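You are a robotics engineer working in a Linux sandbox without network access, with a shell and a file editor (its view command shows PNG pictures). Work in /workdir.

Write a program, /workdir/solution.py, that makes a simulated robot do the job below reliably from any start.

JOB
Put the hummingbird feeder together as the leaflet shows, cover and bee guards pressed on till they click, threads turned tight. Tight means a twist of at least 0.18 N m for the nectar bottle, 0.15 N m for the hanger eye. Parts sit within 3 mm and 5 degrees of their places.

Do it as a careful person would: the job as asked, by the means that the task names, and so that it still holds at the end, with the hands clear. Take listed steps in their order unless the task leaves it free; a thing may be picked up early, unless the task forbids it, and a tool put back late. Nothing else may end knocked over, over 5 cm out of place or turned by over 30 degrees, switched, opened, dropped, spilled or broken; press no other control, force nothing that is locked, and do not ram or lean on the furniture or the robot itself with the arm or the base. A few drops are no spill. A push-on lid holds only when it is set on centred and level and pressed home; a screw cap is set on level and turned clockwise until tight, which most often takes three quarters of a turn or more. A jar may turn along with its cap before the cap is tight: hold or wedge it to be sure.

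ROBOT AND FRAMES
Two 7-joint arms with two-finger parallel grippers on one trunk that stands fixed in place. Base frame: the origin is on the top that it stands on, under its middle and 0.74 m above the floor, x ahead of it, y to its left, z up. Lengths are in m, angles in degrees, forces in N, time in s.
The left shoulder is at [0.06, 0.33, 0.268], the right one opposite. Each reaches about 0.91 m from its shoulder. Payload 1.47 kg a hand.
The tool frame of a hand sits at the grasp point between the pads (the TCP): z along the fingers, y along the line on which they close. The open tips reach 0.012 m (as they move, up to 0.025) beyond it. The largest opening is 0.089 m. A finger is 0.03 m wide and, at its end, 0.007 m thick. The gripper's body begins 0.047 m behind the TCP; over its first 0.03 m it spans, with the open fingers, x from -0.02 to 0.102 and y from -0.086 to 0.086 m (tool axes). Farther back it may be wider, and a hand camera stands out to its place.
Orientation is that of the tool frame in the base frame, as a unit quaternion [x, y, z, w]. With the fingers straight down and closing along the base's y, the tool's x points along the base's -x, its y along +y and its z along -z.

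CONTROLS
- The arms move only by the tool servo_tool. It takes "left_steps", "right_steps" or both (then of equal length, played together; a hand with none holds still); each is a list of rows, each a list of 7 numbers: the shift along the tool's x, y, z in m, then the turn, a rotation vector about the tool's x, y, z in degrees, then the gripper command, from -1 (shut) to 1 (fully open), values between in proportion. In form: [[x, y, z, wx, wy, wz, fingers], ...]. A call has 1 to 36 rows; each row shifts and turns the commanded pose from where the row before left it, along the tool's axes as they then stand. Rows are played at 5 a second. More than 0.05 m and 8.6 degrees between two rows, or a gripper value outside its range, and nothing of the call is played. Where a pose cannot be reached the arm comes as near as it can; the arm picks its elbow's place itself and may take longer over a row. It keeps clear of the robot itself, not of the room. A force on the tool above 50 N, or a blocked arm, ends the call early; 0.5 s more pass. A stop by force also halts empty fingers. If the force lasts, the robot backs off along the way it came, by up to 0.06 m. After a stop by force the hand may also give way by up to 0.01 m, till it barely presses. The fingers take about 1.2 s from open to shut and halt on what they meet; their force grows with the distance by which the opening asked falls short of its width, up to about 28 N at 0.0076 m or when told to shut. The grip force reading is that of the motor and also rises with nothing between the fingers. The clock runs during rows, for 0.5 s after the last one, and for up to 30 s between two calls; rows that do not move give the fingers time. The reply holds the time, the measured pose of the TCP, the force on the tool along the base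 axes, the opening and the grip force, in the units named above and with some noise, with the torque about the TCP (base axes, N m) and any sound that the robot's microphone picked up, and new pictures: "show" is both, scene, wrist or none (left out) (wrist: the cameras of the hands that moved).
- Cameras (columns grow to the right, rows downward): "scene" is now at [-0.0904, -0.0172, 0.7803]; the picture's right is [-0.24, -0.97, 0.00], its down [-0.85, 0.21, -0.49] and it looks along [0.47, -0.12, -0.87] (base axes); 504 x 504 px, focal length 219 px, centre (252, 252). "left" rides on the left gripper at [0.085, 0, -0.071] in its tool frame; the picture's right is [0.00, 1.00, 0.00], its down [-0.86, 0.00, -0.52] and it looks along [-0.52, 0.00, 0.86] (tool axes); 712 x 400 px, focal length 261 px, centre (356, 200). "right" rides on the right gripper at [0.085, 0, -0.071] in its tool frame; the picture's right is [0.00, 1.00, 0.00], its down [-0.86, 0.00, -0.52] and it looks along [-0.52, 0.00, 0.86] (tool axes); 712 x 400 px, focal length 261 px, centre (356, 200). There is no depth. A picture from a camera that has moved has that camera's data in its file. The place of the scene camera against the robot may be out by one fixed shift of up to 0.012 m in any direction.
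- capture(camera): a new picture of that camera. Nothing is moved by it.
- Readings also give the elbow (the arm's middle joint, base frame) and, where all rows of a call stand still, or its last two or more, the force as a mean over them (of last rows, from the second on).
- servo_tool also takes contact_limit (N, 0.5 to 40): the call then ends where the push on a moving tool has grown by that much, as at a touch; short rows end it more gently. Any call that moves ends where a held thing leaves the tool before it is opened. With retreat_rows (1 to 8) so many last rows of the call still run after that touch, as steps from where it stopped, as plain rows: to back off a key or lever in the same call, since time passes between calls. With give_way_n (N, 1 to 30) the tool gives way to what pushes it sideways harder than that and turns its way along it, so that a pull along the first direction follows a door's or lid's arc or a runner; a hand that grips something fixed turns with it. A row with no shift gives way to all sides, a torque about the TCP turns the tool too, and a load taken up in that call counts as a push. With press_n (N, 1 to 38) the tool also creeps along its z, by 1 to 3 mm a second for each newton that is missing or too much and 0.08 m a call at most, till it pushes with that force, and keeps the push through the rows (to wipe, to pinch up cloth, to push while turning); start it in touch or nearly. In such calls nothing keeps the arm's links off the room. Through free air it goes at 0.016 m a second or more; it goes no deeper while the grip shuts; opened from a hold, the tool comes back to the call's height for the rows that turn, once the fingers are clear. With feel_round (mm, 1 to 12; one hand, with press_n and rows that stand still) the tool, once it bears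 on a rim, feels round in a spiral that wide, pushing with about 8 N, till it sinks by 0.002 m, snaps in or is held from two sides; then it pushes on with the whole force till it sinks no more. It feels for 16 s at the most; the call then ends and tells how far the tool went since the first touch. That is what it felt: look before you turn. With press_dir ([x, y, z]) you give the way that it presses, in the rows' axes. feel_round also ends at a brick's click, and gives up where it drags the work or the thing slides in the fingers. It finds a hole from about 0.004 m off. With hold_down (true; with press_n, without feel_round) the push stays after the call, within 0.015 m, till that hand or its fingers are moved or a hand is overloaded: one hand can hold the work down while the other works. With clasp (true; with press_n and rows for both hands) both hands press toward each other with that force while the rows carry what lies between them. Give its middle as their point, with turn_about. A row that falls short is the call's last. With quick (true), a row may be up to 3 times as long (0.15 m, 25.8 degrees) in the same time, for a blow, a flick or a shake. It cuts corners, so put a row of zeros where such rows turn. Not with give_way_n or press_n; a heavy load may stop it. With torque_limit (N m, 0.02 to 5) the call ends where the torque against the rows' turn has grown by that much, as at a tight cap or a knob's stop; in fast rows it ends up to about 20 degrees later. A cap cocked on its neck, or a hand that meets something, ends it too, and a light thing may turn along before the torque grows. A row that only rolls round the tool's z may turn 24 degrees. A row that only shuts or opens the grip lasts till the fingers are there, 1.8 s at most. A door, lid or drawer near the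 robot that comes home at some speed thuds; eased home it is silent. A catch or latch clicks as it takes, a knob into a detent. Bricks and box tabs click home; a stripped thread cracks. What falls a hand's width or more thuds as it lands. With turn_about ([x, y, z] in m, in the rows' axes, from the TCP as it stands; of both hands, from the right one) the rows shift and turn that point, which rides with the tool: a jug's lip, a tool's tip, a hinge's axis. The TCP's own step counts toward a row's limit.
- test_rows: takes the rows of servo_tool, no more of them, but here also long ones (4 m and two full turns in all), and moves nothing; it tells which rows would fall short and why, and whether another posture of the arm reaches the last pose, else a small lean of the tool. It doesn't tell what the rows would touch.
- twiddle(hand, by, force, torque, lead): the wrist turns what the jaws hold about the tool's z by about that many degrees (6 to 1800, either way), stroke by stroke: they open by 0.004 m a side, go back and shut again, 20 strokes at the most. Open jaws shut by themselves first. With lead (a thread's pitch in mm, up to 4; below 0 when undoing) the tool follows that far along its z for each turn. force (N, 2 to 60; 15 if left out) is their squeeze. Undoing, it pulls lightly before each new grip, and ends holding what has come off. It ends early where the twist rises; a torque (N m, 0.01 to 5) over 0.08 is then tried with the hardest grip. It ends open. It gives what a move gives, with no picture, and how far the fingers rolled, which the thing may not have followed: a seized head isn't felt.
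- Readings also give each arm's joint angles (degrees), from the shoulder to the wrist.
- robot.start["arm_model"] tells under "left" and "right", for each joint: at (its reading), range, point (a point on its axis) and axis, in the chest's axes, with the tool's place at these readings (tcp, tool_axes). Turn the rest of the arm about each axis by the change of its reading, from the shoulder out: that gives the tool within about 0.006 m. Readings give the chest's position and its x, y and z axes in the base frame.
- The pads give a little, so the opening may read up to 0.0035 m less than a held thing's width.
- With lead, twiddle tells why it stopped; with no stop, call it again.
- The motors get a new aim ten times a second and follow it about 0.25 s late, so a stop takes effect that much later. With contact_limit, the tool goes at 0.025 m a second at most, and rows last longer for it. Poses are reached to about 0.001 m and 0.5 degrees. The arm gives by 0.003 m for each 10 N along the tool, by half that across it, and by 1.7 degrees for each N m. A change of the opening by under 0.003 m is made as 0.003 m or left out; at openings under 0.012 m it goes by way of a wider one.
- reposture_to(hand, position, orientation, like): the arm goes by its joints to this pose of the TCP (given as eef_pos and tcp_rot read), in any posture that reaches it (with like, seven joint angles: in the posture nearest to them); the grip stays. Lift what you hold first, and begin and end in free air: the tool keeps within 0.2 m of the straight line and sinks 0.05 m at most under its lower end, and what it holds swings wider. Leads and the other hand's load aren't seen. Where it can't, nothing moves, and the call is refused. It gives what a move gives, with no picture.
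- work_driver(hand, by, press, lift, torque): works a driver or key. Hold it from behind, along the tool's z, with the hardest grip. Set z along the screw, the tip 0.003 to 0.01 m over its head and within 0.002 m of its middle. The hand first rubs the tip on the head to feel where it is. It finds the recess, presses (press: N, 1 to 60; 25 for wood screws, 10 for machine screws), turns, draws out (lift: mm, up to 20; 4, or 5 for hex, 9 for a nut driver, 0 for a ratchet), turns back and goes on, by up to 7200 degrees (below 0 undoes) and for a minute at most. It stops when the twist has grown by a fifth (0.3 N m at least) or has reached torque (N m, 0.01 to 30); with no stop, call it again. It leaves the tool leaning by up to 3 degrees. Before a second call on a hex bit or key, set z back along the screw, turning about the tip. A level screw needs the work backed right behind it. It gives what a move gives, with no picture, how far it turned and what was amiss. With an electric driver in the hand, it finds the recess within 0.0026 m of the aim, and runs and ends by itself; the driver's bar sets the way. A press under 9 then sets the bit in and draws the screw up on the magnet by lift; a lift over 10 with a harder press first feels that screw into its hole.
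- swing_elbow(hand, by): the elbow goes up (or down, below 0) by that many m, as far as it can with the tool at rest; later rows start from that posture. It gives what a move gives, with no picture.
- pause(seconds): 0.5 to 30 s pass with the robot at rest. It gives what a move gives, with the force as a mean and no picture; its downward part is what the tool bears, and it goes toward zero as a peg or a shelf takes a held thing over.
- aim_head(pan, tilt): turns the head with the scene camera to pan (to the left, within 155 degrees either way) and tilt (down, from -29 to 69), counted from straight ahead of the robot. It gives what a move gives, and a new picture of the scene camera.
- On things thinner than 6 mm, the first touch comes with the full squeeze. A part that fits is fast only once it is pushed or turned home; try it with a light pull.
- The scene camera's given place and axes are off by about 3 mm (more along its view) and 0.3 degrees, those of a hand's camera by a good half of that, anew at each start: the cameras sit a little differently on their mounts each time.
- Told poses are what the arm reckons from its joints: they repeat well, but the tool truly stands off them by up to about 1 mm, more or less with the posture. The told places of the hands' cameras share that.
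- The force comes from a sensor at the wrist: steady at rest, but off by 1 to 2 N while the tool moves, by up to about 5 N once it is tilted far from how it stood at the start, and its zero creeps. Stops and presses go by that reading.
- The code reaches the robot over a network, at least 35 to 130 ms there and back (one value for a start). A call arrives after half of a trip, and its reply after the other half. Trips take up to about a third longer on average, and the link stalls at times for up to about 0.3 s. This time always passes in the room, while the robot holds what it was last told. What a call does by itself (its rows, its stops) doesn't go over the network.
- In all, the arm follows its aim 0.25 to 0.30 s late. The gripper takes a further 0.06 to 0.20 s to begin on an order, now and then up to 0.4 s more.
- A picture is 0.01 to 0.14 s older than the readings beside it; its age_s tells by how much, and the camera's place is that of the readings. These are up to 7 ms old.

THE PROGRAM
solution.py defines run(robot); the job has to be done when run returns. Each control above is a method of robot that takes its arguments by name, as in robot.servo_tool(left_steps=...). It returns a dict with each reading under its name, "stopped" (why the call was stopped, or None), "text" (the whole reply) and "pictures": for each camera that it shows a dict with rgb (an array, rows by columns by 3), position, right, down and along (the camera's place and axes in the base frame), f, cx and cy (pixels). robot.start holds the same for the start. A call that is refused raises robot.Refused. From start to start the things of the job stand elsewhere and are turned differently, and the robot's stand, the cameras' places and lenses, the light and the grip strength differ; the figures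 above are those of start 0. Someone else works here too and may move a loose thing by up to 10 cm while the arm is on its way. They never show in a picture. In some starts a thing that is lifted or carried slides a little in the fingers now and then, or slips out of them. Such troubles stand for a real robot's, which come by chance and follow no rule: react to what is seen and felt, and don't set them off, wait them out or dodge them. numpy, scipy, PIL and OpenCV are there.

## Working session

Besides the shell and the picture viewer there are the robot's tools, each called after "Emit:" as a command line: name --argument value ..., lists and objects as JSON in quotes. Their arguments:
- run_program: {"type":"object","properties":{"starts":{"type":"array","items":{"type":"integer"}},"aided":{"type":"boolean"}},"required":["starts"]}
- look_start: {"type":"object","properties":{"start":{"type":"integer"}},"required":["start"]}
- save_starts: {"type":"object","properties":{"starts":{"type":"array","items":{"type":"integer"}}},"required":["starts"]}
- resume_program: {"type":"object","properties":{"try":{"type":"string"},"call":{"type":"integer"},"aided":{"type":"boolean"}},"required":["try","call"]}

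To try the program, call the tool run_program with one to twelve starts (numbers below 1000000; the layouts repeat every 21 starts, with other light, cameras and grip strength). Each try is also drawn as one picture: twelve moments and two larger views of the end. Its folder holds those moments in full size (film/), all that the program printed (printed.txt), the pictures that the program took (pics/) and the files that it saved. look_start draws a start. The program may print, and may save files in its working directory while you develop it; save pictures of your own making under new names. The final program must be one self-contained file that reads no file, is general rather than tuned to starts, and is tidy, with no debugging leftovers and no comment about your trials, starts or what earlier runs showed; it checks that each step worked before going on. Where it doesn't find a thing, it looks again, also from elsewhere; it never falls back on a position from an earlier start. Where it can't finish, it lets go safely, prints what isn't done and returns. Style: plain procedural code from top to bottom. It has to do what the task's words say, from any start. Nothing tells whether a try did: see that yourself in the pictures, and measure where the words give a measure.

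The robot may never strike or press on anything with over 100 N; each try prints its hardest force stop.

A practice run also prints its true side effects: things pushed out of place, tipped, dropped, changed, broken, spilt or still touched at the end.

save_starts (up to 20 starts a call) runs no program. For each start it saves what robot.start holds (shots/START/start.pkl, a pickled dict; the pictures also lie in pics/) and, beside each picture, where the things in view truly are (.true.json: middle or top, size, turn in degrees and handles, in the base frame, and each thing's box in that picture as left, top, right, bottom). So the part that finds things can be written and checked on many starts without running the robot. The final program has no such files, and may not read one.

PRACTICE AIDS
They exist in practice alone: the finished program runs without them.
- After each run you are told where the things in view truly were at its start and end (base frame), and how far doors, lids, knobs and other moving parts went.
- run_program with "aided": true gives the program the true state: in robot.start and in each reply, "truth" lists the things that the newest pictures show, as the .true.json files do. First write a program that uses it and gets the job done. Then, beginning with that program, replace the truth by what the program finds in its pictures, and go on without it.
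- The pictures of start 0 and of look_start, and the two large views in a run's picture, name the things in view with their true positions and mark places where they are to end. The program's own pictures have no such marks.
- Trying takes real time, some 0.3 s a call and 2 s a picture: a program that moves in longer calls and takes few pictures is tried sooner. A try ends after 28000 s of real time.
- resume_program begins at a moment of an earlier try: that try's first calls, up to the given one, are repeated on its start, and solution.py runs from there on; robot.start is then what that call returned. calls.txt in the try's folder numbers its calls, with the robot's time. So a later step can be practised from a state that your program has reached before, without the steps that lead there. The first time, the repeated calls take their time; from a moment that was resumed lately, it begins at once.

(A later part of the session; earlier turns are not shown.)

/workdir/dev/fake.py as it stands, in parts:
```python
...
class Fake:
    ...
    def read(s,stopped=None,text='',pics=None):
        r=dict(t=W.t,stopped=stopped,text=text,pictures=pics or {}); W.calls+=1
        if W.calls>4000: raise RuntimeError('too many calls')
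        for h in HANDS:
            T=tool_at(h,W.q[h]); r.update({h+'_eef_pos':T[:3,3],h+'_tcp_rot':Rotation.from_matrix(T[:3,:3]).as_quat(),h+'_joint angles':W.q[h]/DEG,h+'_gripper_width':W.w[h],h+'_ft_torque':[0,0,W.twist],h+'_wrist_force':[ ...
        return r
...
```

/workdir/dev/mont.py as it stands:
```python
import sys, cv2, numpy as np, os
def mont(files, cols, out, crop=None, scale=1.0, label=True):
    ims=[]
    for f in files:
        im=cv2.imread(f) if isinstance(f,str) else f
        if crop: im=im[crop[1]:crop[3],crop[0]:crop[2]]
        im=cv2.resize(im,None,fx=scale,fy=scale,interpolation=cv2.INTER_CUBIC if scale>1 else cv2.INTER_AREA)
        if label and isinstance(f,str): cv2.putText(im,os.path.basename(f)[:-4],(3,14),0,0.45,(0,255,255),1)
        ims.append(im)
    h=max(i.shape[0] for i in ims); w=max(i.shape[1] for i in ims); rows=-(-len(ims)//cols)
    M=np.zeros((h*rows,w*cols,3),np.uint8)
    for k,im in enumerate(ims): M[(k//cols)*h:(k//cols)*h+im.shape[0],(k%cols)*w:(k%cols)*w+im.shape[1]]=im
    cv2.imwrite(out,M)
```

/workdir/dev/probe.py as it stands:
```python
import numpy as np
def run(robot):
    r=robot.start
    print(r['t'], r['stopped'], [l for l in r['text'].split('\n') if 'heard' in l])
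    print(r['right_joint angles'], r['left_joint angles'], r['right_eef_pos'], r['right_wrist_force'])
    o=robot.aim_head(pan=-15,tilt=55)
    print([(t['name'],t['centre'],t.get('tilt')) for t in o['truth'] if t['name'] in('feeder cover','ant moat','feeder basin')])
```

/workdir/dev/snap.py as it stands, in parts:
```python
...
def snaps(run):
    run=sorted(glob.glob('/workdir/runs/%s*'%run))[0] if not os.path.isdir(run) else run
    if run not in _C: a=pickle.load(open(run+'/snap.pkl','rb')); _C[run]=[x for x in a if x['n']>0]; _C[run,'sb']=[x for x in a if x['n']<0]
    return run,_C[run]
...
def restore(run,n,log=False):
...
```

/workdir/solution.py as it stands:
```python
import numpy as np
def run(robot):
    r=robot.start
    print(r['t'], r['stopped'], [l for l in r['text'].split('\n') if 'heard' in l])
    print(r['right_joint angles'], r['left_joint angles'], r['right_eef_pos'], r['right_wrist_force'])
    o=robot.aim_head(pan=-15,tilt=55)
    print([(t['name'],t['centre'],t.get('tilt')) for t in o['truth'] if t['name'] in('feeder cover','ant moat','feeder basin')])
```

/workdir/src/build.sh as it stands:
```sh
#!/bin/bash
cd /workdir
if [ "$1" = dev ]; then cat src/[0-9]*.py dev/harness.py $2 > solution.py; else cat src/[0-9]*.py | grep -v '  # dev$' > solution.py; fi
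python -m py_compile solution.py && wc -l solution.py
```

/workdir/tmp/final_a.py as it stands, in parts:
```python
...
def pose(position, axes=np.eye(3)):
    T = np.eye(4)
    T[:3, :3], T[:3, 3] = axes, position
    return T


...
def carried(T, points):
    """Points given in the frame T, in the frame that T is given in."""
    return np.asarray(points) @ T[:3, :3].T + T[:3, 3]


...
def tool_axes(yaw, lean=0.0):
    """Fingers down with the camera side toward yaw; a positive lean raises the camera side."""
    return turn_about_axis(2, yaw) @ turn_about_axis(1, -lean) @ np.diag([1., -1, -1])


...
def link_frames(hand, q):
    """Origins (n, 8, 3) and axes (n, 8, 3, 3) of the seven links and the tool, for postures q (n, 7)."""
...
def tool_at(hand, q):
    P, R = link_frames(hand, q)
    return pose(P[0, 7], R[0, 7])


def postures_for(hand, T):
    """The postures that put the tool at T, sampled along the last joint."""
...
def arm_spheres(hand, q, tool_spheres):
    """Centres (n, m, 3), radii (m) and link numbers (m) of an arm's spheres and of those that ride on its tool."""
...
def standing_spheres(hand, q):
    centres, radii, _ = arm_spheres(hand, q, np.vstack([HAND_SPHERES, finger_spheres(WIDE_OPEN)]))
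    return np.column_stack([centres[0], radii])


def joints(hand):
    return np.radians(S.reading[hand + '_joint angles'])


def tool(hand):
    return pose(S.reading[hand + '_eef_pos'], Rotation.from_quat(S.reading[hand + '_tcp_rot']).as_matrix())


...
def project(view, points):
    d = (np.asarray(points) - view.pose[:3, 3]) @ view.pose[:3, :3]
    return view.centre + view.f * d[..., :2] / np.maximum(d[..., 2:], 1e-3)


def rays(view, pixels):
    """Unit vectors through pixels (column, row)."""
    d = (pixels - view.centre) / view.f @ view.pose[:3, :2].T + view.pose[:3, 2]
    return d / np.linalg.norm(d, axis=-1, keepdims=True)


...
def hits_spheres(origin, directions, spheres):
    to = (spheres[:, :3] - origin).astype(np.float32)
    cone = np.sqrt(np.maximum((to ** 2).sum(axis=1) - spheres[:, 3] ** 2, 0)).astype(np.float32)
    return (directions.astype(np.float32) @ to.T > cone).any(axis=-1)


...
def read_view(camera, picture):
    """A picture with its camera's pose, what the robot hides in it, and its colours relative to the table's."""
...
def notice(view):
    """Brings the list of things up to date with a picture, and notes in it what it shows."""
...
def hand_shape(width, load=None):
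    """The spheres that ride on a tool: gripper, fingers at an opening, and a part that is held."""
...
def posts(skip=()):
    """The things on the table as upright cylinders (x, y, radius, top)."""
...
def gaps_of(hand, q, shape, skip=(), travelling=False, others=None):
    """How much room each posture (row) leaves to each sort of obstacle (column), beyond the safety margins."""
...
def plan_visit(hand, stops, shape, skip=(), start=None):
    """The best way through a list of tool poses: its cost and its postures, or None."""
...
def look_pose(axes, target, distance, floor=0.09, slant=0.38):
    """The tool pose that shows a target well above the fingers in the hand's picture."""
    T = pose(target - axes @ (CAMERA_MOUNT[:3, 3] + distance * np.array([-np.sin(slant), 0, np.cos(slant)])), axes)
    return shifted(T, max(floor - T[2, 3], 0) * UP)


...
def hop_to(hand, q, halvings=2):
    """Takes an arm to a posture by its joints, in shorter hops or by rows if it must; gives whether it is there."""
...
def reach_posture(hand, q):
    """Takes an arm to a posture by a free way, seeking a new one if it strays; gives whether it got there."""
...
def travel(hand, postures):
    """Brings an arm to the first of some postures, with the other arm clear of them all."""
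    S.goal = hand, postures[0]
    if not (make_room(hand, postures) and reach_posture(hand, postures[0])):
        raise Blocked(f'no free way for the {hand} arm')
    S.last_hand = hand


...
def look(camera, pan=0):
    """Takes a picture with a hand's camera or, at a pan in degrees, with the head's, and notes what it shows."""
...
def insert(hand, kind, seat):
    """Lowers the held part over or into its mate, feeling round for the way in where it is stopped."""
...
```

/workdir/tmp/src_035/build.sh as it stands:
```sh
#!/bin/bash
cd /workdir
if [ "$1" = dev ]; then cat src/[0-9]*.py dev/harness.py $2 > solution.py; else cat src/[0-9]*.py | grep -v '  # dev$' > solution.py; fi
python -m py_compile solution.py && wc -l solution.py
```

```bash
cd /workdir; src/build.sh dev; cat > tmp/a.py <<'E'
import sys; sys.path.insert(0,'/workdir')
import importlib.util, numpy as np
np.set_printoptions(precision=3,suppress=True,linewidth=160)
spec=importlib.util.spec_from_file_location('f','/workdir/tmp/final_a.py'); m=importlib.util.module_from_spec(spec); spec.loader.exec_module(m)
q=np.radians([-20.3, -6.9, 65.4, 154.0, -1.2, -1.0, -45.4])
P,R=m.link_frames('right',q); print(P[0]); print(R[0,7])
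c,r,l=m.arm_spheres('right',q,m.hand_shape(0.022))
bes=np.hypot(c[0,:,0]-.474,c[0,:,1]+.184)-0.027
g=np.hypot(np.maximum(bes,0),np.maximum(c[0,:,2]-0.189,0))-r
for k in np.argsort(g)[:8]: print(l[k],c[0,k],r[k],g[k])
E
python tmp/a.py; ls runs/038_start158/film runs/038_start158/pics | tail -20
```

```text
2361 solution.py
[[ 0.06  -0.33   0.268]
 [ 0.06  -0.33   0.268]
 [ 0.06  -0.33   0.268]
 [ 0.064 -0.281  0.562]
 [ 0.249 -0.136  0.301]
 [ 0.249 -0.136  0.301]
 [ 0.333 -0.058  0.254]
 [ 0.395 -0.015  0.125]]
[[-0.115  0.901  0.419]
 [ 0.958 -0.01   0.285]
 [ 0.261  0.435 -0.862]]
7 [ 0.372 -0.045  0.225] 0.038 0.11197729738175688
7 [ 0.403 -0.035  0.201] 0.023 0.11576815740498725
7 [ 0.412 -0.028  0.179] 0.022 0.11919676498258874
7 [ 0.352 -0.045  0.215] 0.038 0.12243181835034922
7 [ 0.385 -0.035  0.193] 0.023 0.12395695176277002
7 [ 0.339 -0.054  0.242] 0.04 0.12930727075705287
7 [ 0.335 -0.049  0.224] 0.039 0.13104512397925616
7 [ 0.407 -0.02   0.149] 0.017 0.1329713652306725
runs/038_start158/film:
00_0s.png
01_35s.png
02_61s.png
03_101s.png
04_132s.png
05_184s.png
06_230s.png
07_318s.png
08_392s.png
09_541s.png
10_634s.png
11_683s.png

runs/038_start158/pics:
523_scene.json
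523_scene.png
```

View /workdir/runs/038_start158/film.png

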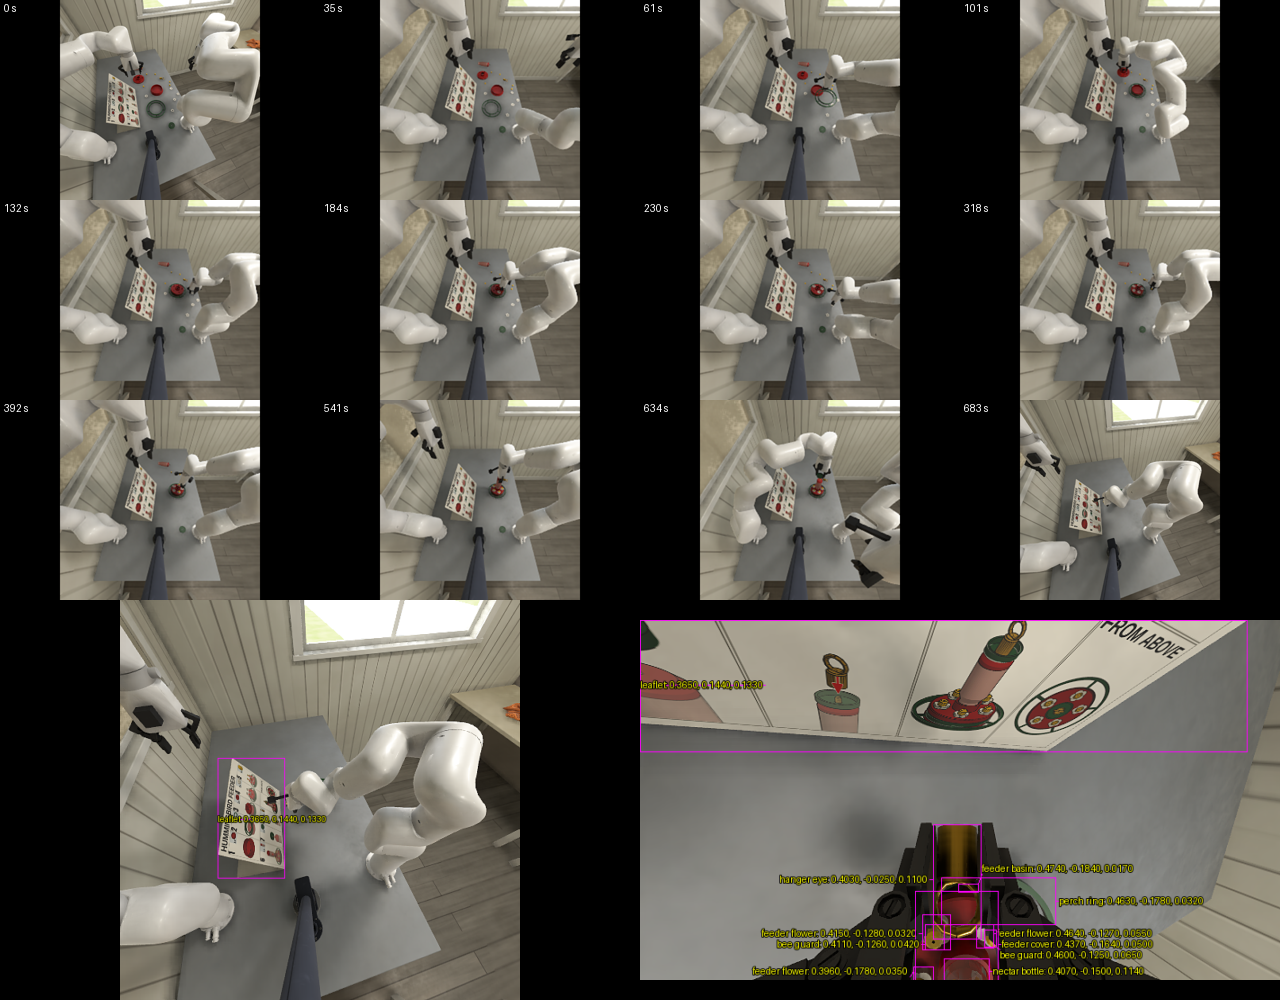

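```bash
cd /workdir; cat dev/snap.py; grep -n 'mount eye' -A12 runs/037_start158/log.txt | cut -c1-200
```

```text
exec(open('/workdir/dev/load.py').read())
import copy, os
_C={}
def snaps(run):
    run=sorted(glob.glob('/workdir/runs/%s*'%run))[0] if not os.path.isdir(run) else run
    if run not in _C: a=pickle.load(open(run+'/snap.pkl','rb')); _C[run]=[x for x in a if x['n']>0]; _C[run,'sb']=[x for x in a if x['n']<0]
    return run,_C[run]
def png(run,n):
    run,s=snaps(run); return sorted(glob.glob(run+'/pics/*.png'),key=lambda f:int(os.path.basename(f).split('_')[0]))[-len(s):][n-1]
def restore(run,n,log=False):
    r,s=snaps(run); x=s[n-1]; up=getattr(S,'upright',None); blank()
    vars(S).update(copy.deepcopy(x['state'])); S.reading=x['reading']
    S.cells=level_grid(np.zeros(3),1.2,0.025).reshape(-1,3); S.cells=S.cells[inside_table(S.cells)>0.01]
    if len(S.seen)!=len(S.cells): S.seen=np.zeros(len(S.cells),bool)
    S.log=(lambda *a: print(*a)) if log else (lambda *a:None); S.check=lambda *a:None
    S.upright=up or {h:upright_postures(h) for h in HANDS}
    pic=dict(x['pic']); pic['rgb']=cv2.imread(png(run,n))[...,::-1].copy()
    v=read_view(x['cam'],pic); v.raw=pic['rgb']; v.truth=x['truth']
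    return v
def at_setback(run,k):
    r,s=snaps(run); x=_C[r,'sb'][k]; blank(); vars(S).update(copy.deepcopy(x['state'])); S.reading=x['reading']; S.check=lambda *a:None; S.upright={h:upright_postures(h) for h in HANDS}
246: 660.8 c454 p58 > mount eye ========= 
247- 660.8 c454 p58 > shift eye inf
248- 660.8 c454 p58 > pick_up eye [0.63,-0.27] right lean 57 cost 0.747 [-86.7,62.7,70.3,120.8,-0.5,35.9,-96.]
249- 662.7 c455 p58 > follow left 1 [14.,-14.5,0.,91.6,0.,102.9,65.1]
250- 666.3 c457 p58 > follow right 3 [-86.7,62.7,70.3,120.8,-0.5,35.9,-96.]
251- 677.0 c465 p59 examine eye (([630.2,-269.] 1 0.748) ([630.2,-269.] 1 0.748))
252- 683.0 c468 p59 gripped eye w 22.0 tcp [617.5,-298.5,30.4] F 28.0
253- 685.3 c470 p59 > set_down (left right) True
254- 685.3 c470 p59 > follow right 5 [40.1,13.1,3.3,119.6,0.1,80.,1.5]
255- 710.4 c484 p60 > pick_up eye [0.3,-0.1] right lean 0 cost 0.249 [48.2,-18.6,-0.3,152.1,-0.1,46.4,96.]
256- 712.0 c485 p60 > follow right 1 [48.2,-18.6,-0.3,152.1,-0.1,46.4,96.]
257- 716.3 c489 p60 NEW eye [301.,-99.,27.] tilt 0
258- 716.3 c489 p61 examine eye (([301.4,-99.1] 0.846 0.854) ([301.4,-99.1] 0.859 0.852))
```

```bash
cd /workdir; cat dev/load.py; cat > tmp/a.py <<'E'
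exec(open('/workdir/dev/snap.py').read())
import json
np.set_printoptions(precision=3,suppress=True,linewidth=160)
def foreign(run,name,cam,near):
    j=json.load(open(f'/workdir/runs/{run}/pics/{name}.json'))
    C=pose(j['position'],np.array([j['right'],j['down'],j['along']]).T); u,_,vt=np.linalg.svd(C[:3,:3]); C[:3,:3]=u@vt
    T=C@np.linalg.inv(CAMERA_MOUNT); Q=postures_for(cam,T); q=Q[np.abs(Q-near).sum(1).argmin()]
    S.reading=dict(S.reading); S.reading[cam+'_eef_pos']=T[:3,3]; S.reading[cam+'_tcp_rot']=Rotation.from_matrix(T[:3,:3]).as_quat(); S.reading[cam+'_joint angles']=q/DEG
    j['rgb']=cv2.imread(f'/workdir/runs/{run}/pics/{name}.png')[...,::-1].copy()
    return read_view(cam,j)
def show(): print([(t.kind,t.pose[:2,3],round(t.trust)) for t in S.things])
restore('037_start158',58); show()
v=foreign('036_start158','500_left','left',joints('left')); notice(v); print('sight',[(t.kind,t.pose[:2,3],round(t.trust)) for t in v.sightings]); show()
v=foreign('036_start158','511_right','right',np.radians([-86.7,62.7,70.3,120.8,-0.5,35.9,-96.])); notice(v); print('sight',[(t.kind,t.pose[:2,3],round(t.trust)) for t in v.sightings]); show(); print(joints('right')/DEG)
E
cd dev; python ../tmp/a.py
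```

```text
import glob, sys
sys.path.insert(0,'/workdir/dev')
for _f in sorted(glob.glob('/workdir/src/[0-9]*.py')): exec(compile(open(_f).read(),_f,'exec'))
from data import TRUTH, views as rawviews
from mont import mont
import time, pickle
np.set_printoptions(precision=3,suppress=True,linewidth=170)
def blank():
    S.mount={h:CAMERA_MOUNT for h in HANDS}; S.log=lambda *a: None; S.shifts=0; S.dead_ends=[]; S.falls={}; S.setbacks=0; S.random=np.random.default_rng(0); S.last_hand='right'; S.mountings={h:[] for h in HANDS}; S.cells=level_grid(np.zeros(3),1.2,0.025).reshape(-1,3); S.seen=np.zeros(len(S.cells),bool); S.leaflet=None; S.things=[]; S.mounted=[]; S.held=None
    S.table=np.array([[1,0,0.3],[0,1,0.25],[-1,0,0.15],[0,-1,0.25]]); S.table_colour={c:np.full(3,120.) for c in ('scene',)+HANDS}
def getviews(L,idx):
    out=[]; V=rawviews(L)
    for i in idx:
        c,r,t=V[i]; S.reading=r; out.append(read_view(c['name'],c))
    return out
def world(L):
    ROOM=pickle.load(open('/workdir/tmp/room.pkl','rb')); blank(); S.table,S.leaflet=ROOM[L]; S.reading=rawviews(L)[8][1]
    for t in TRUTH[L]:
        k=t['kind']; y=t['yaw']*DEG
        if k=='leaflet': S.leaflet=upright(np.r_[t['p'][:2],0],y); continue
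        T=lying(k,t['p'],y-(np.pi/2 if k=='eye' else np.pi)) if k in('eye','bottle') else upright(np.r_[t['p'][:2],0],y+{'flower':54,'ring':90,'cover':90}.get(k,0)*DEG)
        S.things.append(SimpleNamespace(kind=k,pose=T,trust=100,misses=0))
    S.cells=S.cells[inside_table(S.cells)>0.01]; S.seen=np.ones(len(S.cells),bool)
    S.upright={h:upright_postures(h) for h in HANDS}
[('eye', array([ 0.63 , -0.269]), 1223), ('basin', array([ 0.473, -0.191]), 9999)]
sight [('basin', array([ 0.472, -0.188]), 314)]
[('eye', array([ 0.63 , -0.269]), 1223), ('basin', array([ 0.473, -0.191]), 9999)]
sight [('eye', array([ 0.628, -0.27 ]), 920)]
[('eye', array([ 0.63 , -0.269]), 1223), ('basin', array([ 0.473, -0.191]), 9999)]
[-86.751  62.821  70.241 120.597  -0.643  36.289 -96.   ]
```

```bash
cd /workdir; cat >> tmp/a.py <<'E'
restore('037_start158',60)
r,s=snaps('037_start158'); calls=pickle.load(open(r+'/calls.pkl','rb'))
cs=[c for c in calls if 684<c[2]['t']<700]
for c in cs: print(c[0],c[2]['t'],c[2]['right_joint angles'],c[2]['right_eef_pos'])
q0=np.radians(cs[0][2]['right_joint angles'])
q1=np.radians([-20.3, -6.9, 65.4, 154.0, -1.2, -1.0, -45.4])
v=foreign('036_start158','525_right','right',np.radians([40.1,13.1,3.3,119.6,0.1,80.,1.5])); q2=joints('right'); print(q2/DEG)
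sh=hand_shape(0.022,S.held); show()
for a,b in((q0,q1),(q1,q2)):
    L=np.linspace(a,b,13); G=gaps_of('right',L,sh,travelling=True)
    for q,g in zip(L,G): print(tool_at('right',q)[:3,3],g)
E
cd dev; python ../tmp/a.py | tail -42
```

```text
sight [('basin', array([ 0.472, -0.188]), 314)]
[('eye', array([ 0.63 , -0.269]), 1223), ('basin', array([ 0.473, -0.191]), 9999)]
sight [('eye', array([ 0.628, -0.27 ]), 920)]
[('eye', array([ 0.63 , -0.269]), 1223), ('basin', array([ 0.473, -0.191]), 9999)]
[-86.751  62.821  70.241 120.597  -0.643  36.289 -96.   ]
servo_tool 685.3 [-76.5, 62.3, 70.8, 121.7, 0.7, 25.8, -90.3] [0.6171, -0.2982, 0.1044]
reposture_to 689.3 [-40.0, 53.8, 62.7, 113.5, 26.8, 14.8, -71.1] [0.6397, -0.0797, 0.1068]
reposture_to 691.4 [-38.9, 28.8, 46.5, 118.9, 19.6, 30.4, -60.5] [0.6068, -0.2101, 0.1038]
reposture_to 692.6 [-18.7, 17.2, 27.8, 116.0, 10.9, 45.5, -47.5] [0.576, -0.2147, 0.133]
reposture_to 693.8 [1.5, 5.5, 9.0, 112.9, 2.7, 61.0, -35.2] [0.5473, -0.2301, 0.2147]
reposture_to 696.0 [34.2, 5.9, -5.8, 119.7, -32.2, 45.3, -16.2] [0.5585, -0.1347, 0.2026]
reposture_to 697.2 [37.2, 9.6, -1.2, 119.5, -16.2, 63.0, -7.3] [0.4487, -0.1121, 0.141]
reposture_to 698.3 [39.7, 13.0, 3.8, 119.9, 0.0, 79.9, 1.5] [0.3139, -0.0871, 0.1171]
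servo_tool 699.1 [39.6, 13.0, 3.7, 119.9, 0.0, 79.8, 1.5] [0.3145, -0.0872, 0.1169]
[ 39.6    13.282   3.714 119.729   0.147  80.041   1.5  ]
[('basin', array([ 0.473, -0.191]), 9999)]
[ 0.617 -0.298  0.105] [0.074 0.278 0.014 0.078 0.322 0.256 0.232]
[ 0.606 -0.258  0.104] [0.101 0.243 0.011 0.053 0.315 0.25  0.223]
[ 0.591 -0.221  0.103] [0.124 0.213 0.008 0.022 0.307 0.244 0.215]
[ 0.575 -0.187  0.102] [ 0.148  0.186  0.005 -0.008  0.299  0.238  0.206]
[ 0.556 -0.156  0.101] [ 0.174  0.162  0.002 -0.033  0.29   0.232  0.196]
[ 0.536 -0.129  0.101] [ 0.202  0.141  0.    -0.053  0.281  0.226  0.187]
[ 0.516 -0.105  0.101] [ 0.23   0.124 -0.001 -0.041  0.271  0.22   0.178]
[ 0.495 -0.084  0.102] [ 0.259  0.109 -0.    -0.018  0.261  0.215  0.168]
[ 0.474 -0.066  0.104] [0.287 0.097 0.001 0.003 0.251 0.209 0.158]
[ 0.454 -0.051  0.107] [0.313 0.087 0.004 0.028 0.24  0.204 0.148]
[ 0.434 -0.037  0.111] [0.306 0.08  0.009 0.053 0.229 0.199 0.138]
[ 0.414 -0.025  0.118] [0.296 0.074 0.016 0.078 0.217 0.194 0.127]
[ 0.395 -0.015  0.125] [0.274 0.071 0.024 0.1   0.206 0.19  0.116]
[ 0.395 -0.015  0.125] [0.274 0.071 0.024 0.1   0.206 0.19  0.116]
[ 0.393 -0.013  0.122] [0.279 0.067 0.02  0.101 0.218 0.185 0.128]
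[ 0.39  -0.013  0.119] [0.286 0.063 0.016 0.102 0.229 0.181 0.139]
[ 0.385 -0.015  0.114] [0.292 0.059 0.011 0.1   0.24  0.178 0.15 ]
[ 0.379 -0.018  0.11 ] [0.298 0.055 0.006 0.096 0.249 0.175 0.16 ]
[ 0.372 -0.023  0.106] [0.296 0.053 0.002 0.092 0.257 0.173 0.171]
[ 0.364 -0.029  0.103] [ 0.289  0.051 -0.001  0.089  0.264  0.171  0.181]
[ 0.355 -0.037  0.1  ] [ 0.282  0.051 -0.002  0.087  0.271  0.171  0.191]
[ 0.347 -0.046  0.099] [ 0.275  0.052 -0.002  0.084  0.277  0.171  0.201]
[ 0.338 -0.055  0.1  ] [0.269 0.056 0.    0.081 0.283 0.172 0.211]
[ 0.33  -0.066  0.103] [0.263 0.061 0.005 0.08  0.278 0.174 0.22 ]
[ 0.321 -0.077  0.108] [0.257 0.069 0.013 0.08  0.264 0.177 0.229]
[ 0.314 -0.088  0.116] [0.251 0.078 0.024 0.078 0.248 0.179 0.238]
```

```bash
cd /workdir; cp dev/probe.py solution.py
```

```text
(no output)
```

Emit:
resume_program --try "036_start158" --call 469 --aided true

```text
start 158: the program ran to its end; ended at 680 s after 1 calls; force stops 0; side effects: feeder hanger is still touched; picture: runs/039_start158/film.png
truly, at the start (base frame, m): feeder basin middle [0.476, -0.186, 0.017], turned -19.0 degrees; perch ring middle [0.277, -0.114, 0.006], turned 5.0 degrees; feeder flower middle [0.309, -0.32, 0.004], turned 78.0 degrees; feeder flower middle [0.359, -0.38, 0.004], turned -50.0 degrees; feeder flower middle [0.448, -0.34, 0.004], turned -39.0 degrees; feeder flower middle [0.44, -0.062, 0.004], turned -50.0 degrees; feeder flower middle [0.205, -0.253, 0.004], turned 83.0 degrees; ant moat middle [0.078, -0.192, 0.007], turned -2.0 degrees; feeder cover middle [0.698, -0.036, 0.018], turned 99.0 degrees; bee guard middle [0.714, -0.241, 0.007], turned 80.0 degrees; bee guard middle [0.545, -0.362, 0.007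], turned 94.0 degrees; bee guard middle [0.574, -0.064, 0.007], turned -162.0 degrees; bee guard middle [0.746, -0.143, 0.007], turned 91.0 degrees; bee guard middle [0.497, -0.343, 0.007], turned -31.0 degrees; nectar bottle middle [0.871, -0.058, 0.026], turned 78.0 degrees; hanger eye middle [0.619, -0.294, 0.011], turned -24.0 degrees
truly, at the end (base frame, m): feeder basin middle [0.474, -0.184, 0.017], turned -16.0 degrees; perch ring middle [0.473, -0.185, 0.014], turned -39.0 degrees; feeder flower middle [0.449, -0.146, 0.042], turned 141.0 degrees; feeder flower middle [0.503, -0.149, 0.042], turned -76.0 degrees; feeder flower middle [0.429, -0.197, 0.042], turned -3.0 degrees; feeder flower middle [0.471, -0.23, 0.042], turned -75.0 degrees; ant moat middle [0.475, -0.185, 0.18], turned -2.0 degrees; feeder cover middle [0.474, -0.184, 0.041], turned 33.0 degrees; bee guard middle [0.43, -0.196, 0.053], turned 156.0 degrees; bee guard middle [0.503, -0.149, 0.053], turned -147.0 degrees; bee guard middle [0.449, -0.146, 0.053], turned 10.0 degrees; bee guard middle [0.517, -0.201, 0.053], turned -17.0 degrees; nectar bottle middle [0.474, -0.184, 0.113], turned 102.0 degrees; hanger eye middle [0.581, -0.124, 0.181], turned -23.0 degrees; leaflet middle [0.365, 0.144, 0.133], turned -5.0 degrees
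679.2 None []
[-65.7, 34.0, 84.5, 140.1, 1.9, -4.2, -72.6] [13.6, -14.4, 0.5, 91.5, 0.1, 102.9, 15.8] [0.5748, -0.1214, 0.1997] [-0.3, 0.1, 2.3]
[('feeder basin', [0.474, -0.184, 0.017], 0), ('ant moat', [0.475, -0.185, 0.18], 0), ('feeder cover', [0.474, -0.184, 0.041], 0)]
```

Emit:
resume_program --try "036_start158" --call 470 --aided true

```text
start 158: the program ran to its end; ended at 682 s after 1 calls; force stops 0; side effects: feeder moat is still touched; feeder hanger is still touched; picture: runs/040_start158/film.png
truly, at the start (base frame, m): feeder basin middle [0.476, -0.186, 0.017], turned -19.0 degrees; perch ring middle [0.277, -0.114, 0.006], turned 5.0 degrees; feeder flower middle [0.309, -0.32, 0.004], turned 78.0 degrees; feeder flower middle [0.359, -0.38, 0.004], turned -50.0 degrees; feeder flower middle [0.448, -0.34, 0.004], turned -39.0 degrees; feeder flower middle [0.44, -0.062, 0.004], turned -50.0 degrees; feeder flower middle [0.205, -0.253, 0.004], turned 83.0 degrees; ant moat middle [0.078, -0.192, 0.007], turned -2.0 degrees; feeder cover middle [0.698, -0.036, 0.018], turned 99.0 degrees; bee guard middle [0.714, -0.241, 0.007], turned 80.0 degrees; bee guard middle [0.545, -0.362, 0.007], turned 94.0 degrees; bee guard middle [0.574, -0.064, 0.007], turned -162.0 degrees; bee guard middle [0.746, -0.143, 0.007], turned 91.0 degrees; bee guard middle [0.497, -0.343, 0.007], turned -31.0 degrees; nectar bottle middle [0.871, -0.058, 0.026], turned 78.0 degrees; hanger eye middle [0.619, -0.294, 0.011], turned -24.0 degrees
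truly, at the end (base frame, m): feeder basin middle [0.474, -0.184, 0.017], turned -16.0 degrees; perch ring middle [0.474, -0.184, 0.014], turned -39.0 degrees; feeder flower middle [0.427, -0.13, 0.038], turned 138.0 degrees; feeder flower middle [0.481, -0.128, 0.047], turned -75.0 degrees; feeder flower middle [0.411, -0.181, 0.045], turned -3.0 degrees; feeder flower middle [0.497, -0.178, 0.059], turned 140.0 degrees; ant moat middle [0.432, -0.138, 0.19], turned 3.0 degrees; feeder cover middle [0.454, -0.167, 0.049], turned 37.0 degrees; bee guard middle [0.409, -0.18, 0.056], turned 161.0 degrees; bee guard middle [0.479, -0.127, 0.057], turned -142.0 degrees; bee guard middle [0.426, -0.129, 0.049], turned 15.0 degrees; bee guard middle [0.496, -0.177, 0.07], turned -12.0 degrees; nectar bottle middle [0.443, -0.153, 0.119], turned 105.0 degrees; hanger eye middle [0.478, -0.045, 0.122], turned -7.0 degrees; leaflet middle [0.365, 0.144, 0.133], turned -5.0 degrees
680.4 None ['heard: pop']
[-43.2, 10.1, 77.1, 144.9, 6.5, 2.0, -62.2] [13.6, -14.4, 0.5, 91.5, 0.1, 102.9, 15.8] [0.4729, -0.0368, 0.1403] [1.7, 5.3, 19.8]
[('feeder basin', [0.474, -0.184, 0.017], 0), ('ant moat', [0.432, -0.138, 0.19], 31), ('feeder cover', [0.454, -0.167, 0.049], 14)]
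```

```bash
cd /workdir; src/build.sh dev
```

```text
2361 solution.py
```

```bash
cd /workdir; cat > tmp/a.py <<'E'
exec(open('/workdir/dev/snap.py').read())
restore('037_start158',60)
S.things[0].pose[:2,3]=0.474,-0.184
Q=np.radians([[-76.5, 62.3, 70.8, 121.7, 0.7, 25.8, -90.3],[-65.7, 34.0, 84.5, 140.1, 1.9, -4.2, -72.6],[-43.2, 10.1, 77.1, 144.9, 6.5, 2.0, -62.2],[-20.3, -6.9, 65.4, 154.0, -1.2, -1.0, -45.4]])
sh=hand_shape(0.022,S.held)
for a,b in zip(Q,Q[1:]):
    L=np.linspace(a,b,9); G=gaps_of('right',L,sh,travelling=True)
    for q,g in zip(L,G):
        c,r,l=arm_spheres('right',q,sh)
        bes=np.hypot(c[0,:,0]-.474,c[0,:,1]+.184)-0.027
        d=np.hypot(np.maximum(bes,0),np.maximum(c[0,:,2]-0.189,0))-r; k=d.argmin(); T=tool_at('right',q)
        print(T[:3,3],g[3].round(3),l[k],c[0,k],r[k].round(3),d[k].round(3),'moat in tool',carried(np.linalg.inv(T),[0.474,-0.184,0.187]))
print(carried(np.linalg.inv(T:=tool_at('right',Q[2])),[0.432, -0.138, 0.19]))
print(posts())
E
cd dev; python ../tmp/a.py
```

```text
[ 0.617 -0.298  0.105] 0.082 7 [ 0.568 -0.316  0.128] 0.022 0.112 moat in tool [ 0.094 -0.177 -0.006]
[ 0.619 -0.278  0.121] 0.081 7 [ 0.569 -0.294  0.144] 0.022 0.097 moat in tool [ 0.075 -0.169 -0.02 ]
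[ 0.619 -0.257  0.136] 0.065 7 [ 0.569 -0.272  0.159] 0.022 0.08 moat in tool [ 0.055 -0.158 -0.032]
[ 0.617 -0.235  0.15 ] 0.049 7 [ 0.566 -0.249  0.172] 0.022 0.064 moat in tool [ 0.035 -0.146 -0.043]
[ 0.613 -0.213  0.163] 0.031 7 [ 0.549 -0.242  0.199] 0.023 0.045 moat in tool [ 0.016 -0.133 -0.053]
[ 0.607 -0.19   0.175] 0.015 7 [ 0.542 -0.218  0.209] 0.023 0.03 moat in tool [-0.003 -0.118 -0.061]
[ 0.598 -0.167  0.184] 0.006 7 [ 0.532 -0.194  0.218] 0.023 0.02 moat in tool [-0.022 -0.103 -0.069]
[ 0.588 -0.144  0.193] 0.005 7 [ 0.52  -0.17   0.225] 0.023 0.018 moat in tool [-0.04  -0.086 -0.074]
[ 0.575 -0.122  0.2  ] 0.01 7 [ 0.507 -0.148  0.23 ] 0.023 0.023 moat in tool [-0.057 -0.069 -0.079]
[ 0.575 -0.122  0.2  ] 0.01 7 [ 0.507 -0.148  0.23 ] 0.023 0.023 moat in tool [-0.057 -0.069 -0.079]
[ 0.562 -0.106  0.189] 0.007 7 [ 0.495 -0.132  0.222] 0.023 0.021 moat in tool [-0.062 -0.053 -0.085]
[ 0.548 -0.092  0.179] 0.007 7 [ 0.484 -0.144  0.245] 0.038 0.02 moat in tool [-0.068 -0.037 -0.09 ]
[ 0.535 -0.079  0.17 ] 0.006 7 [ 0.473 -0.13   0.24 ] 0.038 0.019 moat in tool [-0.075 -0.023 -0.094]
[ 0.522 -0.069  0.162] 0.01 7 [ 0.462 -0.118  0.235] 0.038 0.023 moat in tool [-0.082 -0.01  -0.097]
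[ 0.509 -0.059  0.155] 0.015 7 [ 0.471 -0.11   0.237] 0.038 0.029 moat in tool [-0.089  0.002 -0.1  ]
[ 0.497 -0.051  0.149] 0.022 7 [ 0.46  -0.099  0.233] 0.038 0.036 moat in tool [-0.097  0.014 -0.101]
[ 0.485 -0.043  0.144] 0.029 7 [ 0.469 -0.092  0.237] 0.038 0.043 moat in tool [-0.105  0.025 -0.101]
[ 0.473 -0.037  0.14 ] 0.037 7 [ 0.458 -0.083  0.235] 0.038 0.051 moat in tool [-0.113  0.034 -0.099]
[ 0.473 -0.037  0.14 ] 0.037 7 [ 0.458 -0.083  0.235] 0.038 0.051 moat in tool [-0.113  0.034 -0.099]
[ 0.462 -0.033  0.135] 0.043 7 [ 0.447 -0.076  0.231] 0.038 0.057 moat in tool [-0.118  0.045 -0.099]
[ 0.451 -0.029  0.131] 0.049 7 [ 0.436 -0.07   0.228] 0.038 0.063 moat in tool [-0.123  0.055 -0.097]
[ 0.441 -0.026  0.128] 0.057 7 [ 0.425 -0.064  0.226] 0.038 0.071 moat in tool [-0.128  0.064 -0.095]
[ 0.431 -0.024  0.125] 0.064 7 [ 0.414 -0.059  0.224] 0.038 0.079 moat in tool [-0.134  0.072 -0.091]
[ 0.422 -0.021  0.124] 0.072 7 [ 0.403 -0.055  0.223] 0.038 0.087 moat in tool [-0.139  0.08  -0.087]
[ 0.413 -0.019  0.124] 0.081 7 [ 0.392 -0.051  0.223] 0.038 0.095 moat in tool [-0.144  0.087 -0.081]
[ 0.404 -0.017  0.124] 0.089 7 [ 0.382 -0.048  0.223] 0.038 0.104 moat in tool [-0.15   0.093 -0.075]
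[ 0.395 -0.015  0.125] 0.095 7 [ 0.372 -0.045  0.225] 0.038 0.112 moat in tool [-0.155  0.099 -0.068]
[-0.069 -0.01  -0.098]
[[ 9.     9.     0.     0.   ]
 [ 0.474 -0.184  0.067  0.034]
 [ 0.474 -0.184  0.091  0.016]
 [ 0.474 -0.184  0.065  0.059]
 [ 0.471 -0.23   0.015  0.046]
 [ 0.503 -0.149  0.015  0.046]
 [ 0.429 -0.195  0.015  0.046]
 [ 0.45  -0.145  0.015  0.046]
 [ 0.517 -0.201  0.015  0.046]
 [ 0.517 -0.201  0.008  0.06 ]
 [ 0.429 -0.195  0.008  0.06 ]
 [ 0.503 -0.149  0.008  0.06 ]
 [ 0.471 -0.23   0.008  0.06 ]
 [ 0.45  -0.145  0.008  0.06 ]
 [ 0.474 -0.184  0.026  0.173]
 [ 0.474 -0.184  0.027  0.187]]
```

View /workdir/runs/040_start158/film.png

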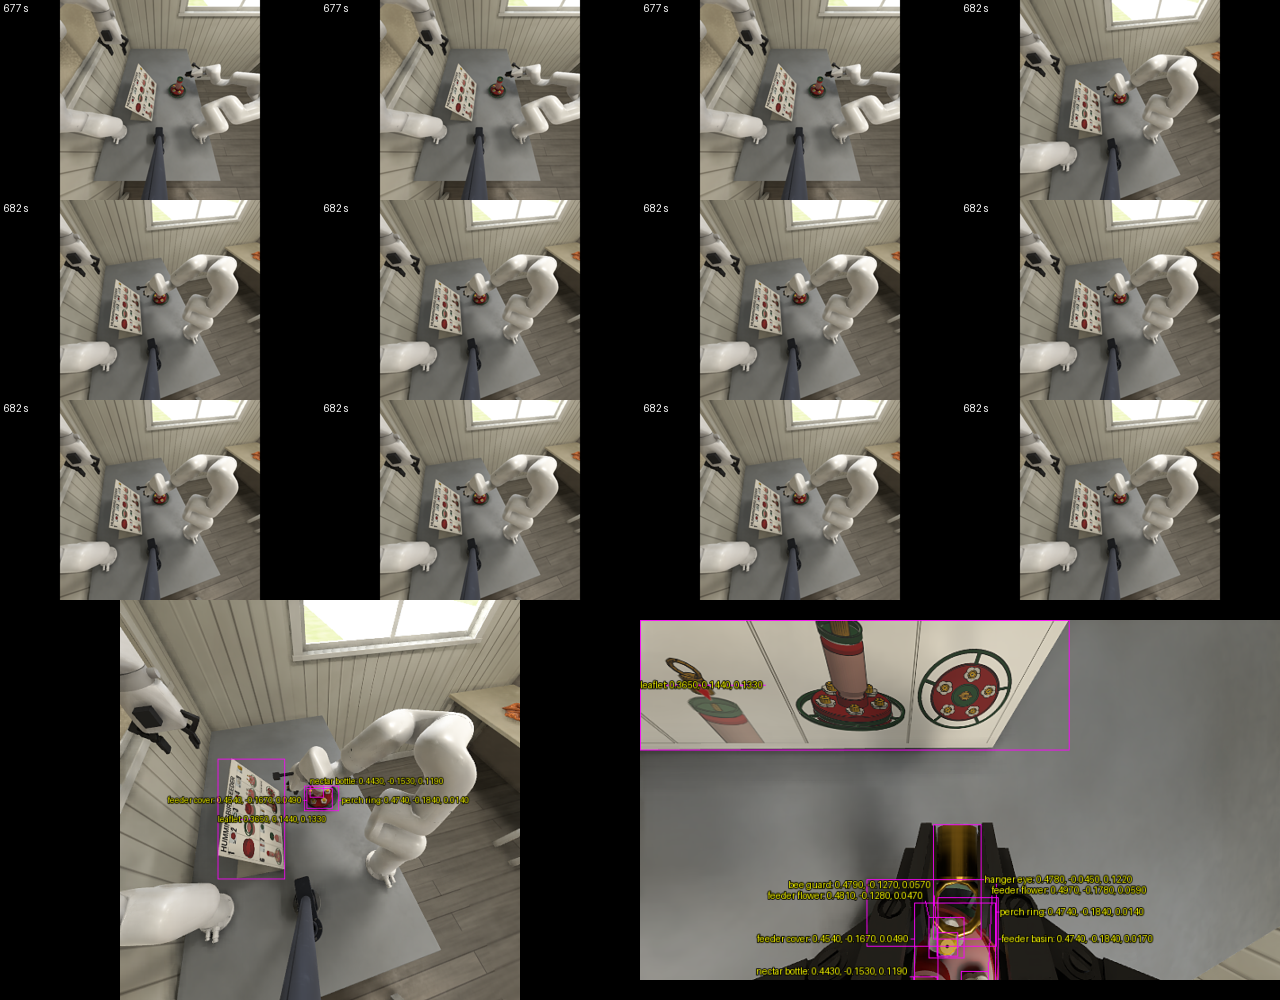

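```bash
cd /workdir; cat > tmp/a.py <<'E'
exec(open('/workdir/dev/snap.py').read())
from PIL import Image, ImageDraw
cands=[]
for run in sorted(glob.glob('/workdir/runs/035_*'))+sorted(glob.glob('/workdir/runs/034_*')):
    r,s=snaps(run)
    for x in s:
        rd=x['reading']; p=x['pic']
        if 'left_eef_pos' not in rd: continue
        for h in HANDS:
            if h==x['cam']: continue
            T=pose(rd[h+'_eef_pos'],Rotation.from_quat(rd[h+'_tcp_rot']).as_matrix())
            c=carried(T,[0,0,-0.1]); d=c-p['position']; dist=np.linalg.norm(d); z=d@p['along']
            if z<0.05: continue
            u,v=p['f']*d@np.array(p['right'])/z,p['f']*d@np.array(p['down'])/z
            if abs(u)>p['cx']*0.7 or abs(v)>p['cy']*0.7: continue
            dl=(d/dist)@T[:3,:3]
            cands.append((dist/p['f']*261,run,x['n'],h,dl))
pick=[]
for name,ax in(('y',1),('x',0),('z',2)):
    c=sorted([c for c in cands if abs(c[4][ax])>0.8],key=lambda c:c[0]); seen=set(); k=0
    for a in c:
        if a[1] in seen: continue
        seen.add(a[1]); pick.append(a); print(name,a); k+=1
        if k==2: break
W=Image.new('RGB',(1500,1000))
for k,(d,run,n,h,dl) in enumerate(pick):
    v=restore(run,n); T=tool(h); c=project(v,carried(T,[0,0,-0.1])); half=0.14*v.f/((carried(T,[0,0,-0.1])-v.pose[:3,3])@v.pose[:3,2]); sc=250/half
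    M=np.array([[sc,0,250-c[0]*sc],[0,sc,250-c[1]*sc]]); im=cv2.warpAffine(v.raw,M,(500,500),flags=cv2.INTER_CUBIC)
    px=np.stack(np.meshgrid(np.arange(500),np.arange(500)),-1); px=(px-250)/sc+c
    m=hits_spheres(v.pose[:3,3],rays(v,px),standing_spheres(h,joints(h))).astype(np.uint8)
    cs,_=cv2.findContours(m,cv2.RETR_LIST,cv2.CHAIN_APPROX_NONE); im=np.ascontiguousarray(im); cv2.drawContours(im,cs,-1,(255,0,0),1)
    for a,col in(([0.05,0,0],(255,255,0)),([0,0.05,0],(0,255,0))):
        p=(project(v,carried(T,np.array([[0,0,-0.1],np.array(a)+[0,0,-0.1]])))-c)*sc+250; cv2.line(im,tuple(p[0].astype(int)),tuple(p[1].astype(int)),col,1)
    W.paste(Image.fromarray(im),(500*(k//2),500*(k%2)))
W.save('/workdir/tmp/m.png')
E
cd dev; python ../tmp/a.py
```

```text
y (np.float64(0.5455707931465504), '/workdir/runs/034_start134', 88, 'right', array([-0.107,  0.886,  0.451]))
x (np.float64(0.458341608644169), '/workdir/runs/034_start134', 106, 'left', array([0.844, 0.018, 0.537]))
x (np.float64(0.47953896615470515), '/workdir/runs/035_start134', 76, 'left', array([ 0.847, -0.142,  0.512]))
z (np.float64(0.6496566019696723), '/workdir/runs/034_start134', 52, 'left', array([0.316, 0.008, 0.949]))
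```

View /workdir/tmp/m.png

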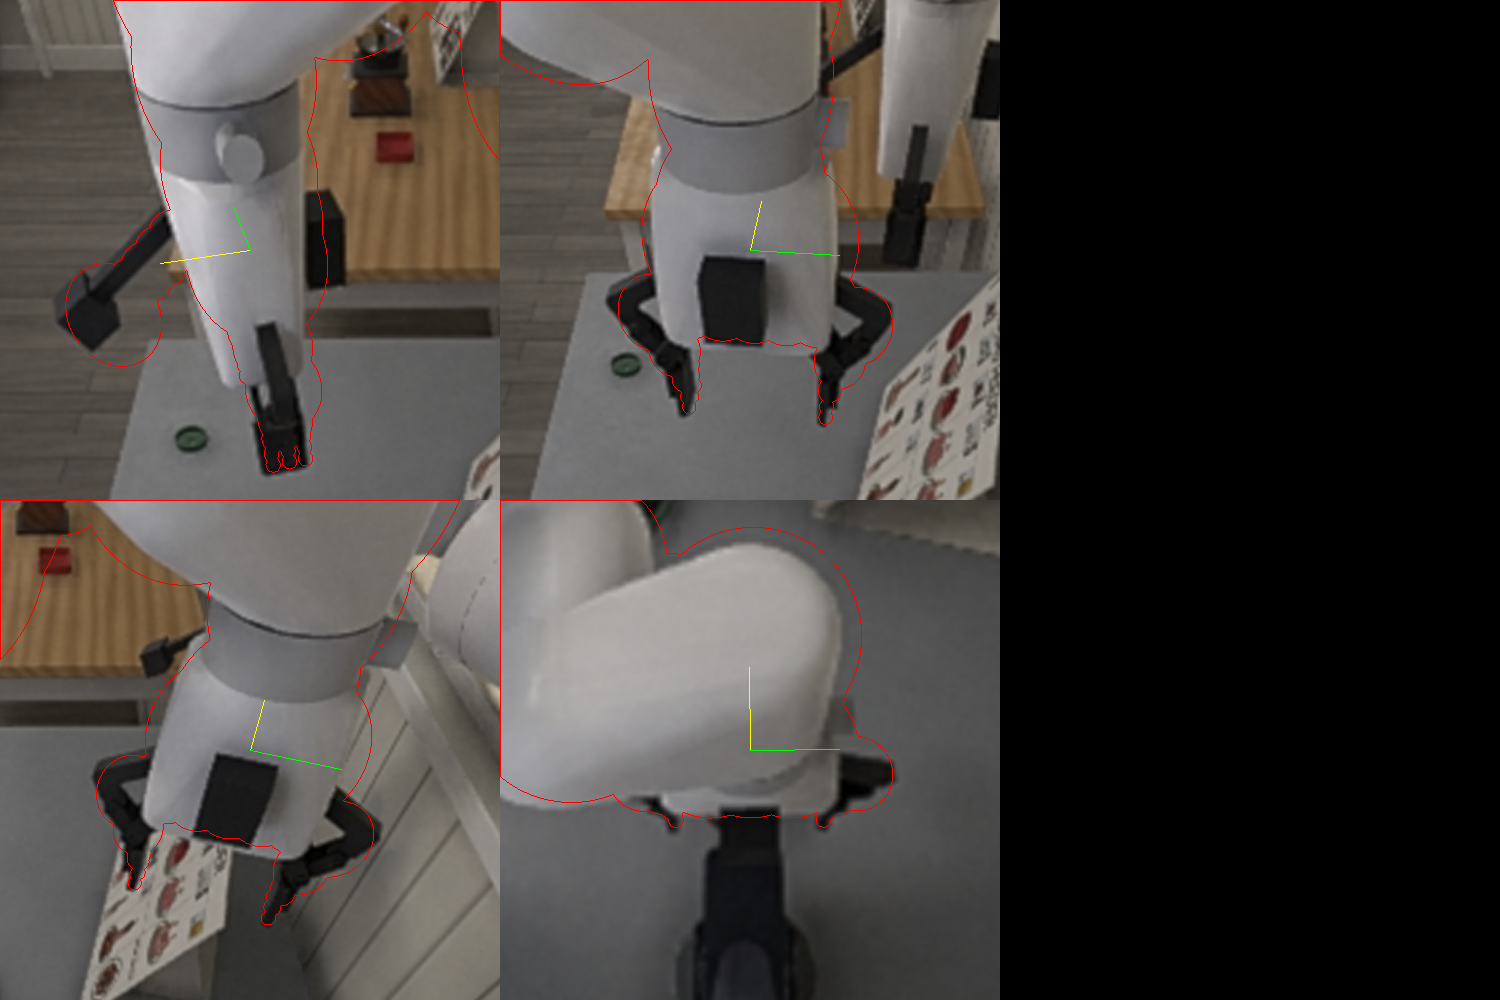

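```bash
cd /workdir; grep -h -E 'lean (76|68|66|70|58)' runs/0[23]*/log.txt | cut -c1-110 | head -20; grep -l -E 'lean (76|68)' runs/0*/log.txt; cat > dev/boxlook.py <<'E'
ORDER=[]
def let_go():
    T=pose([0.42,-0.13,0.25],tool_axes(0))
    plan=plan_visit('right',[T],hand_shape(WIDE_OPEN)); travel('right',plan.postures)
    L=look_pose(tool_axes(90*DEG,52*DEG),np.array([0.42,-0.13,0.35]),0.28,slant=0.52)
    plan=plan_visit('left',[L],hand_shape(WIDE_OPEN)); print(L, plan and plan.postures)
    reach_posture('left',plan.postures[0])
    look('left')
    q=joints('right')
    for d in (-90,90,180,-180,45):
        g=q.copy(); g[6]+=d*DEG
        if abs(g[6])<172*DEG:
            hop_to('right',(g+joints('right'))/2); hop_to('right',g); look('left')
E
src/build.sh dev dev/boxlook.py
```

```text
 861.9 c348 p52 > pick_up guard [0.54,-0.4] right lean 66 cost 1.07 [27.,36.7,-1.4,104.8,-54.9,85.4,145.5]
 893.4 c369 p54 > pick_up guard [0.47,-0.43] right lean 66 cost 1 [22.4,37.8,-1.4,102.7,-44.5,92.6,150.]
 966.0 c422 p61 > pick_up guard [0.51,-0.52] right lean 66 cost 1.98 [-60.2,65.6,22.6,57.3,24.1,108.4,-135.]
 989.0 c442 p65 > pick_up guard [0.34,-0.49] right lean 66 cost 1.09 [-60.4,64.7,46.2,70.3,-20.7,124.7,-154.5]
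1018.6 c460 p67 > pick_up guard [0.48,-0.42] right lean 66 cost 0.99 [-47.4,39.,1.1,100.6,43.7,94.,-150.]
1047.2 c477 p69 > pick_up guard [0.48,-0.43] right lean 66 cost 1.19 [97.5,64.8,-71.8,133.9,-0.9,47.8,109.5]
1159.1 c552 p78 > pick_up guard [0.47,-0.43] right lean 68 cost 0.876 [17.2,56.3,-5.6,70.8,-31.4,111.4,148.5]
1231.2 c604 p85 > pick_up guard [0.51,-0.52] right lean 68 cost 2.14 [-60.7,69.,25.1,53.2,22.8,111.,-133.5]
1254.2 c624 p89 > pick_up guard [0.51,-0.52] right lean 68 cost 2.24 [-59.8,70.,24.7,50.9,22.7,112.4,-133.5]
 803.2 c266 p48 > pick_up guard [0.4,0.05] left lean 68 cost 0.903 [12.,62.8,4.2,58.2,31.7,117.7,-147.]
 847.1 c291 p50 > pick_up guard [0.6,-0.27] right lean 66 cost 0.981 [-26.4,64.3,9.3,56.9,40.5,104.3,-133.5]
 926.4 c346 p57 > pick_up guard [0.29,0.23] right lean 66 cost 0.809 [60.4,36.6,1.2,147.2,-10.1,-69.6,-1.5]
 962.1 c366 p59 > pick_up guard [0.28,0.03] left lean 66 cost 0.841 [88.5,58.2,-22.5,69.5,-10.2,114.6,150.]
 976.0 c376 p61 > pick_up guard [0.28,0.01] left lean 68 cost 1.02 [78.,67.8,-12.3,49.,-13.6,127.5,154.5]
1005.3 c396 p63 > pick_up guard [0.6,-0.27] right lean 68 cost 1.08 [-23.2,66.1,2.2,54.1,47.,108.5,-135.]
1026.6 c410 p65 > pick_up guard [0.62,-0.29] right lean 66 cost 1.09 [19.7,36.1,-3.6,154.,20.2,-74.7,6.]
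1036.6 c418 p67 > pick_up guard [0.62,-0.29] right lean 66 cost 1.35 [37.1,37.2,-15.,152.9,29.5,-68.9,13.5]
1107.3 c470 p74 > pick_up guard [0.24,0.22] right lean 68 cost 1.03 [34.4,59.4,15.2,68.7,44.4,92.1,-130.5]
1142.5 c492 p76 > pick_up guard [0.28,0.03] left lean 66 cost 0.841 [88.5,58.2,-22.5,69.5,-10.2,114.6,150.]
 671.6 c443 p60 > pick_up eye [0.37,0.2] left lean 66 cost 1.13 [-54.,25.3,27.1,128.5,36.4,80.2,-151.5]
runs/025_start3/log.txt
runs/026_start5/log.txt
2374 solution.py
```

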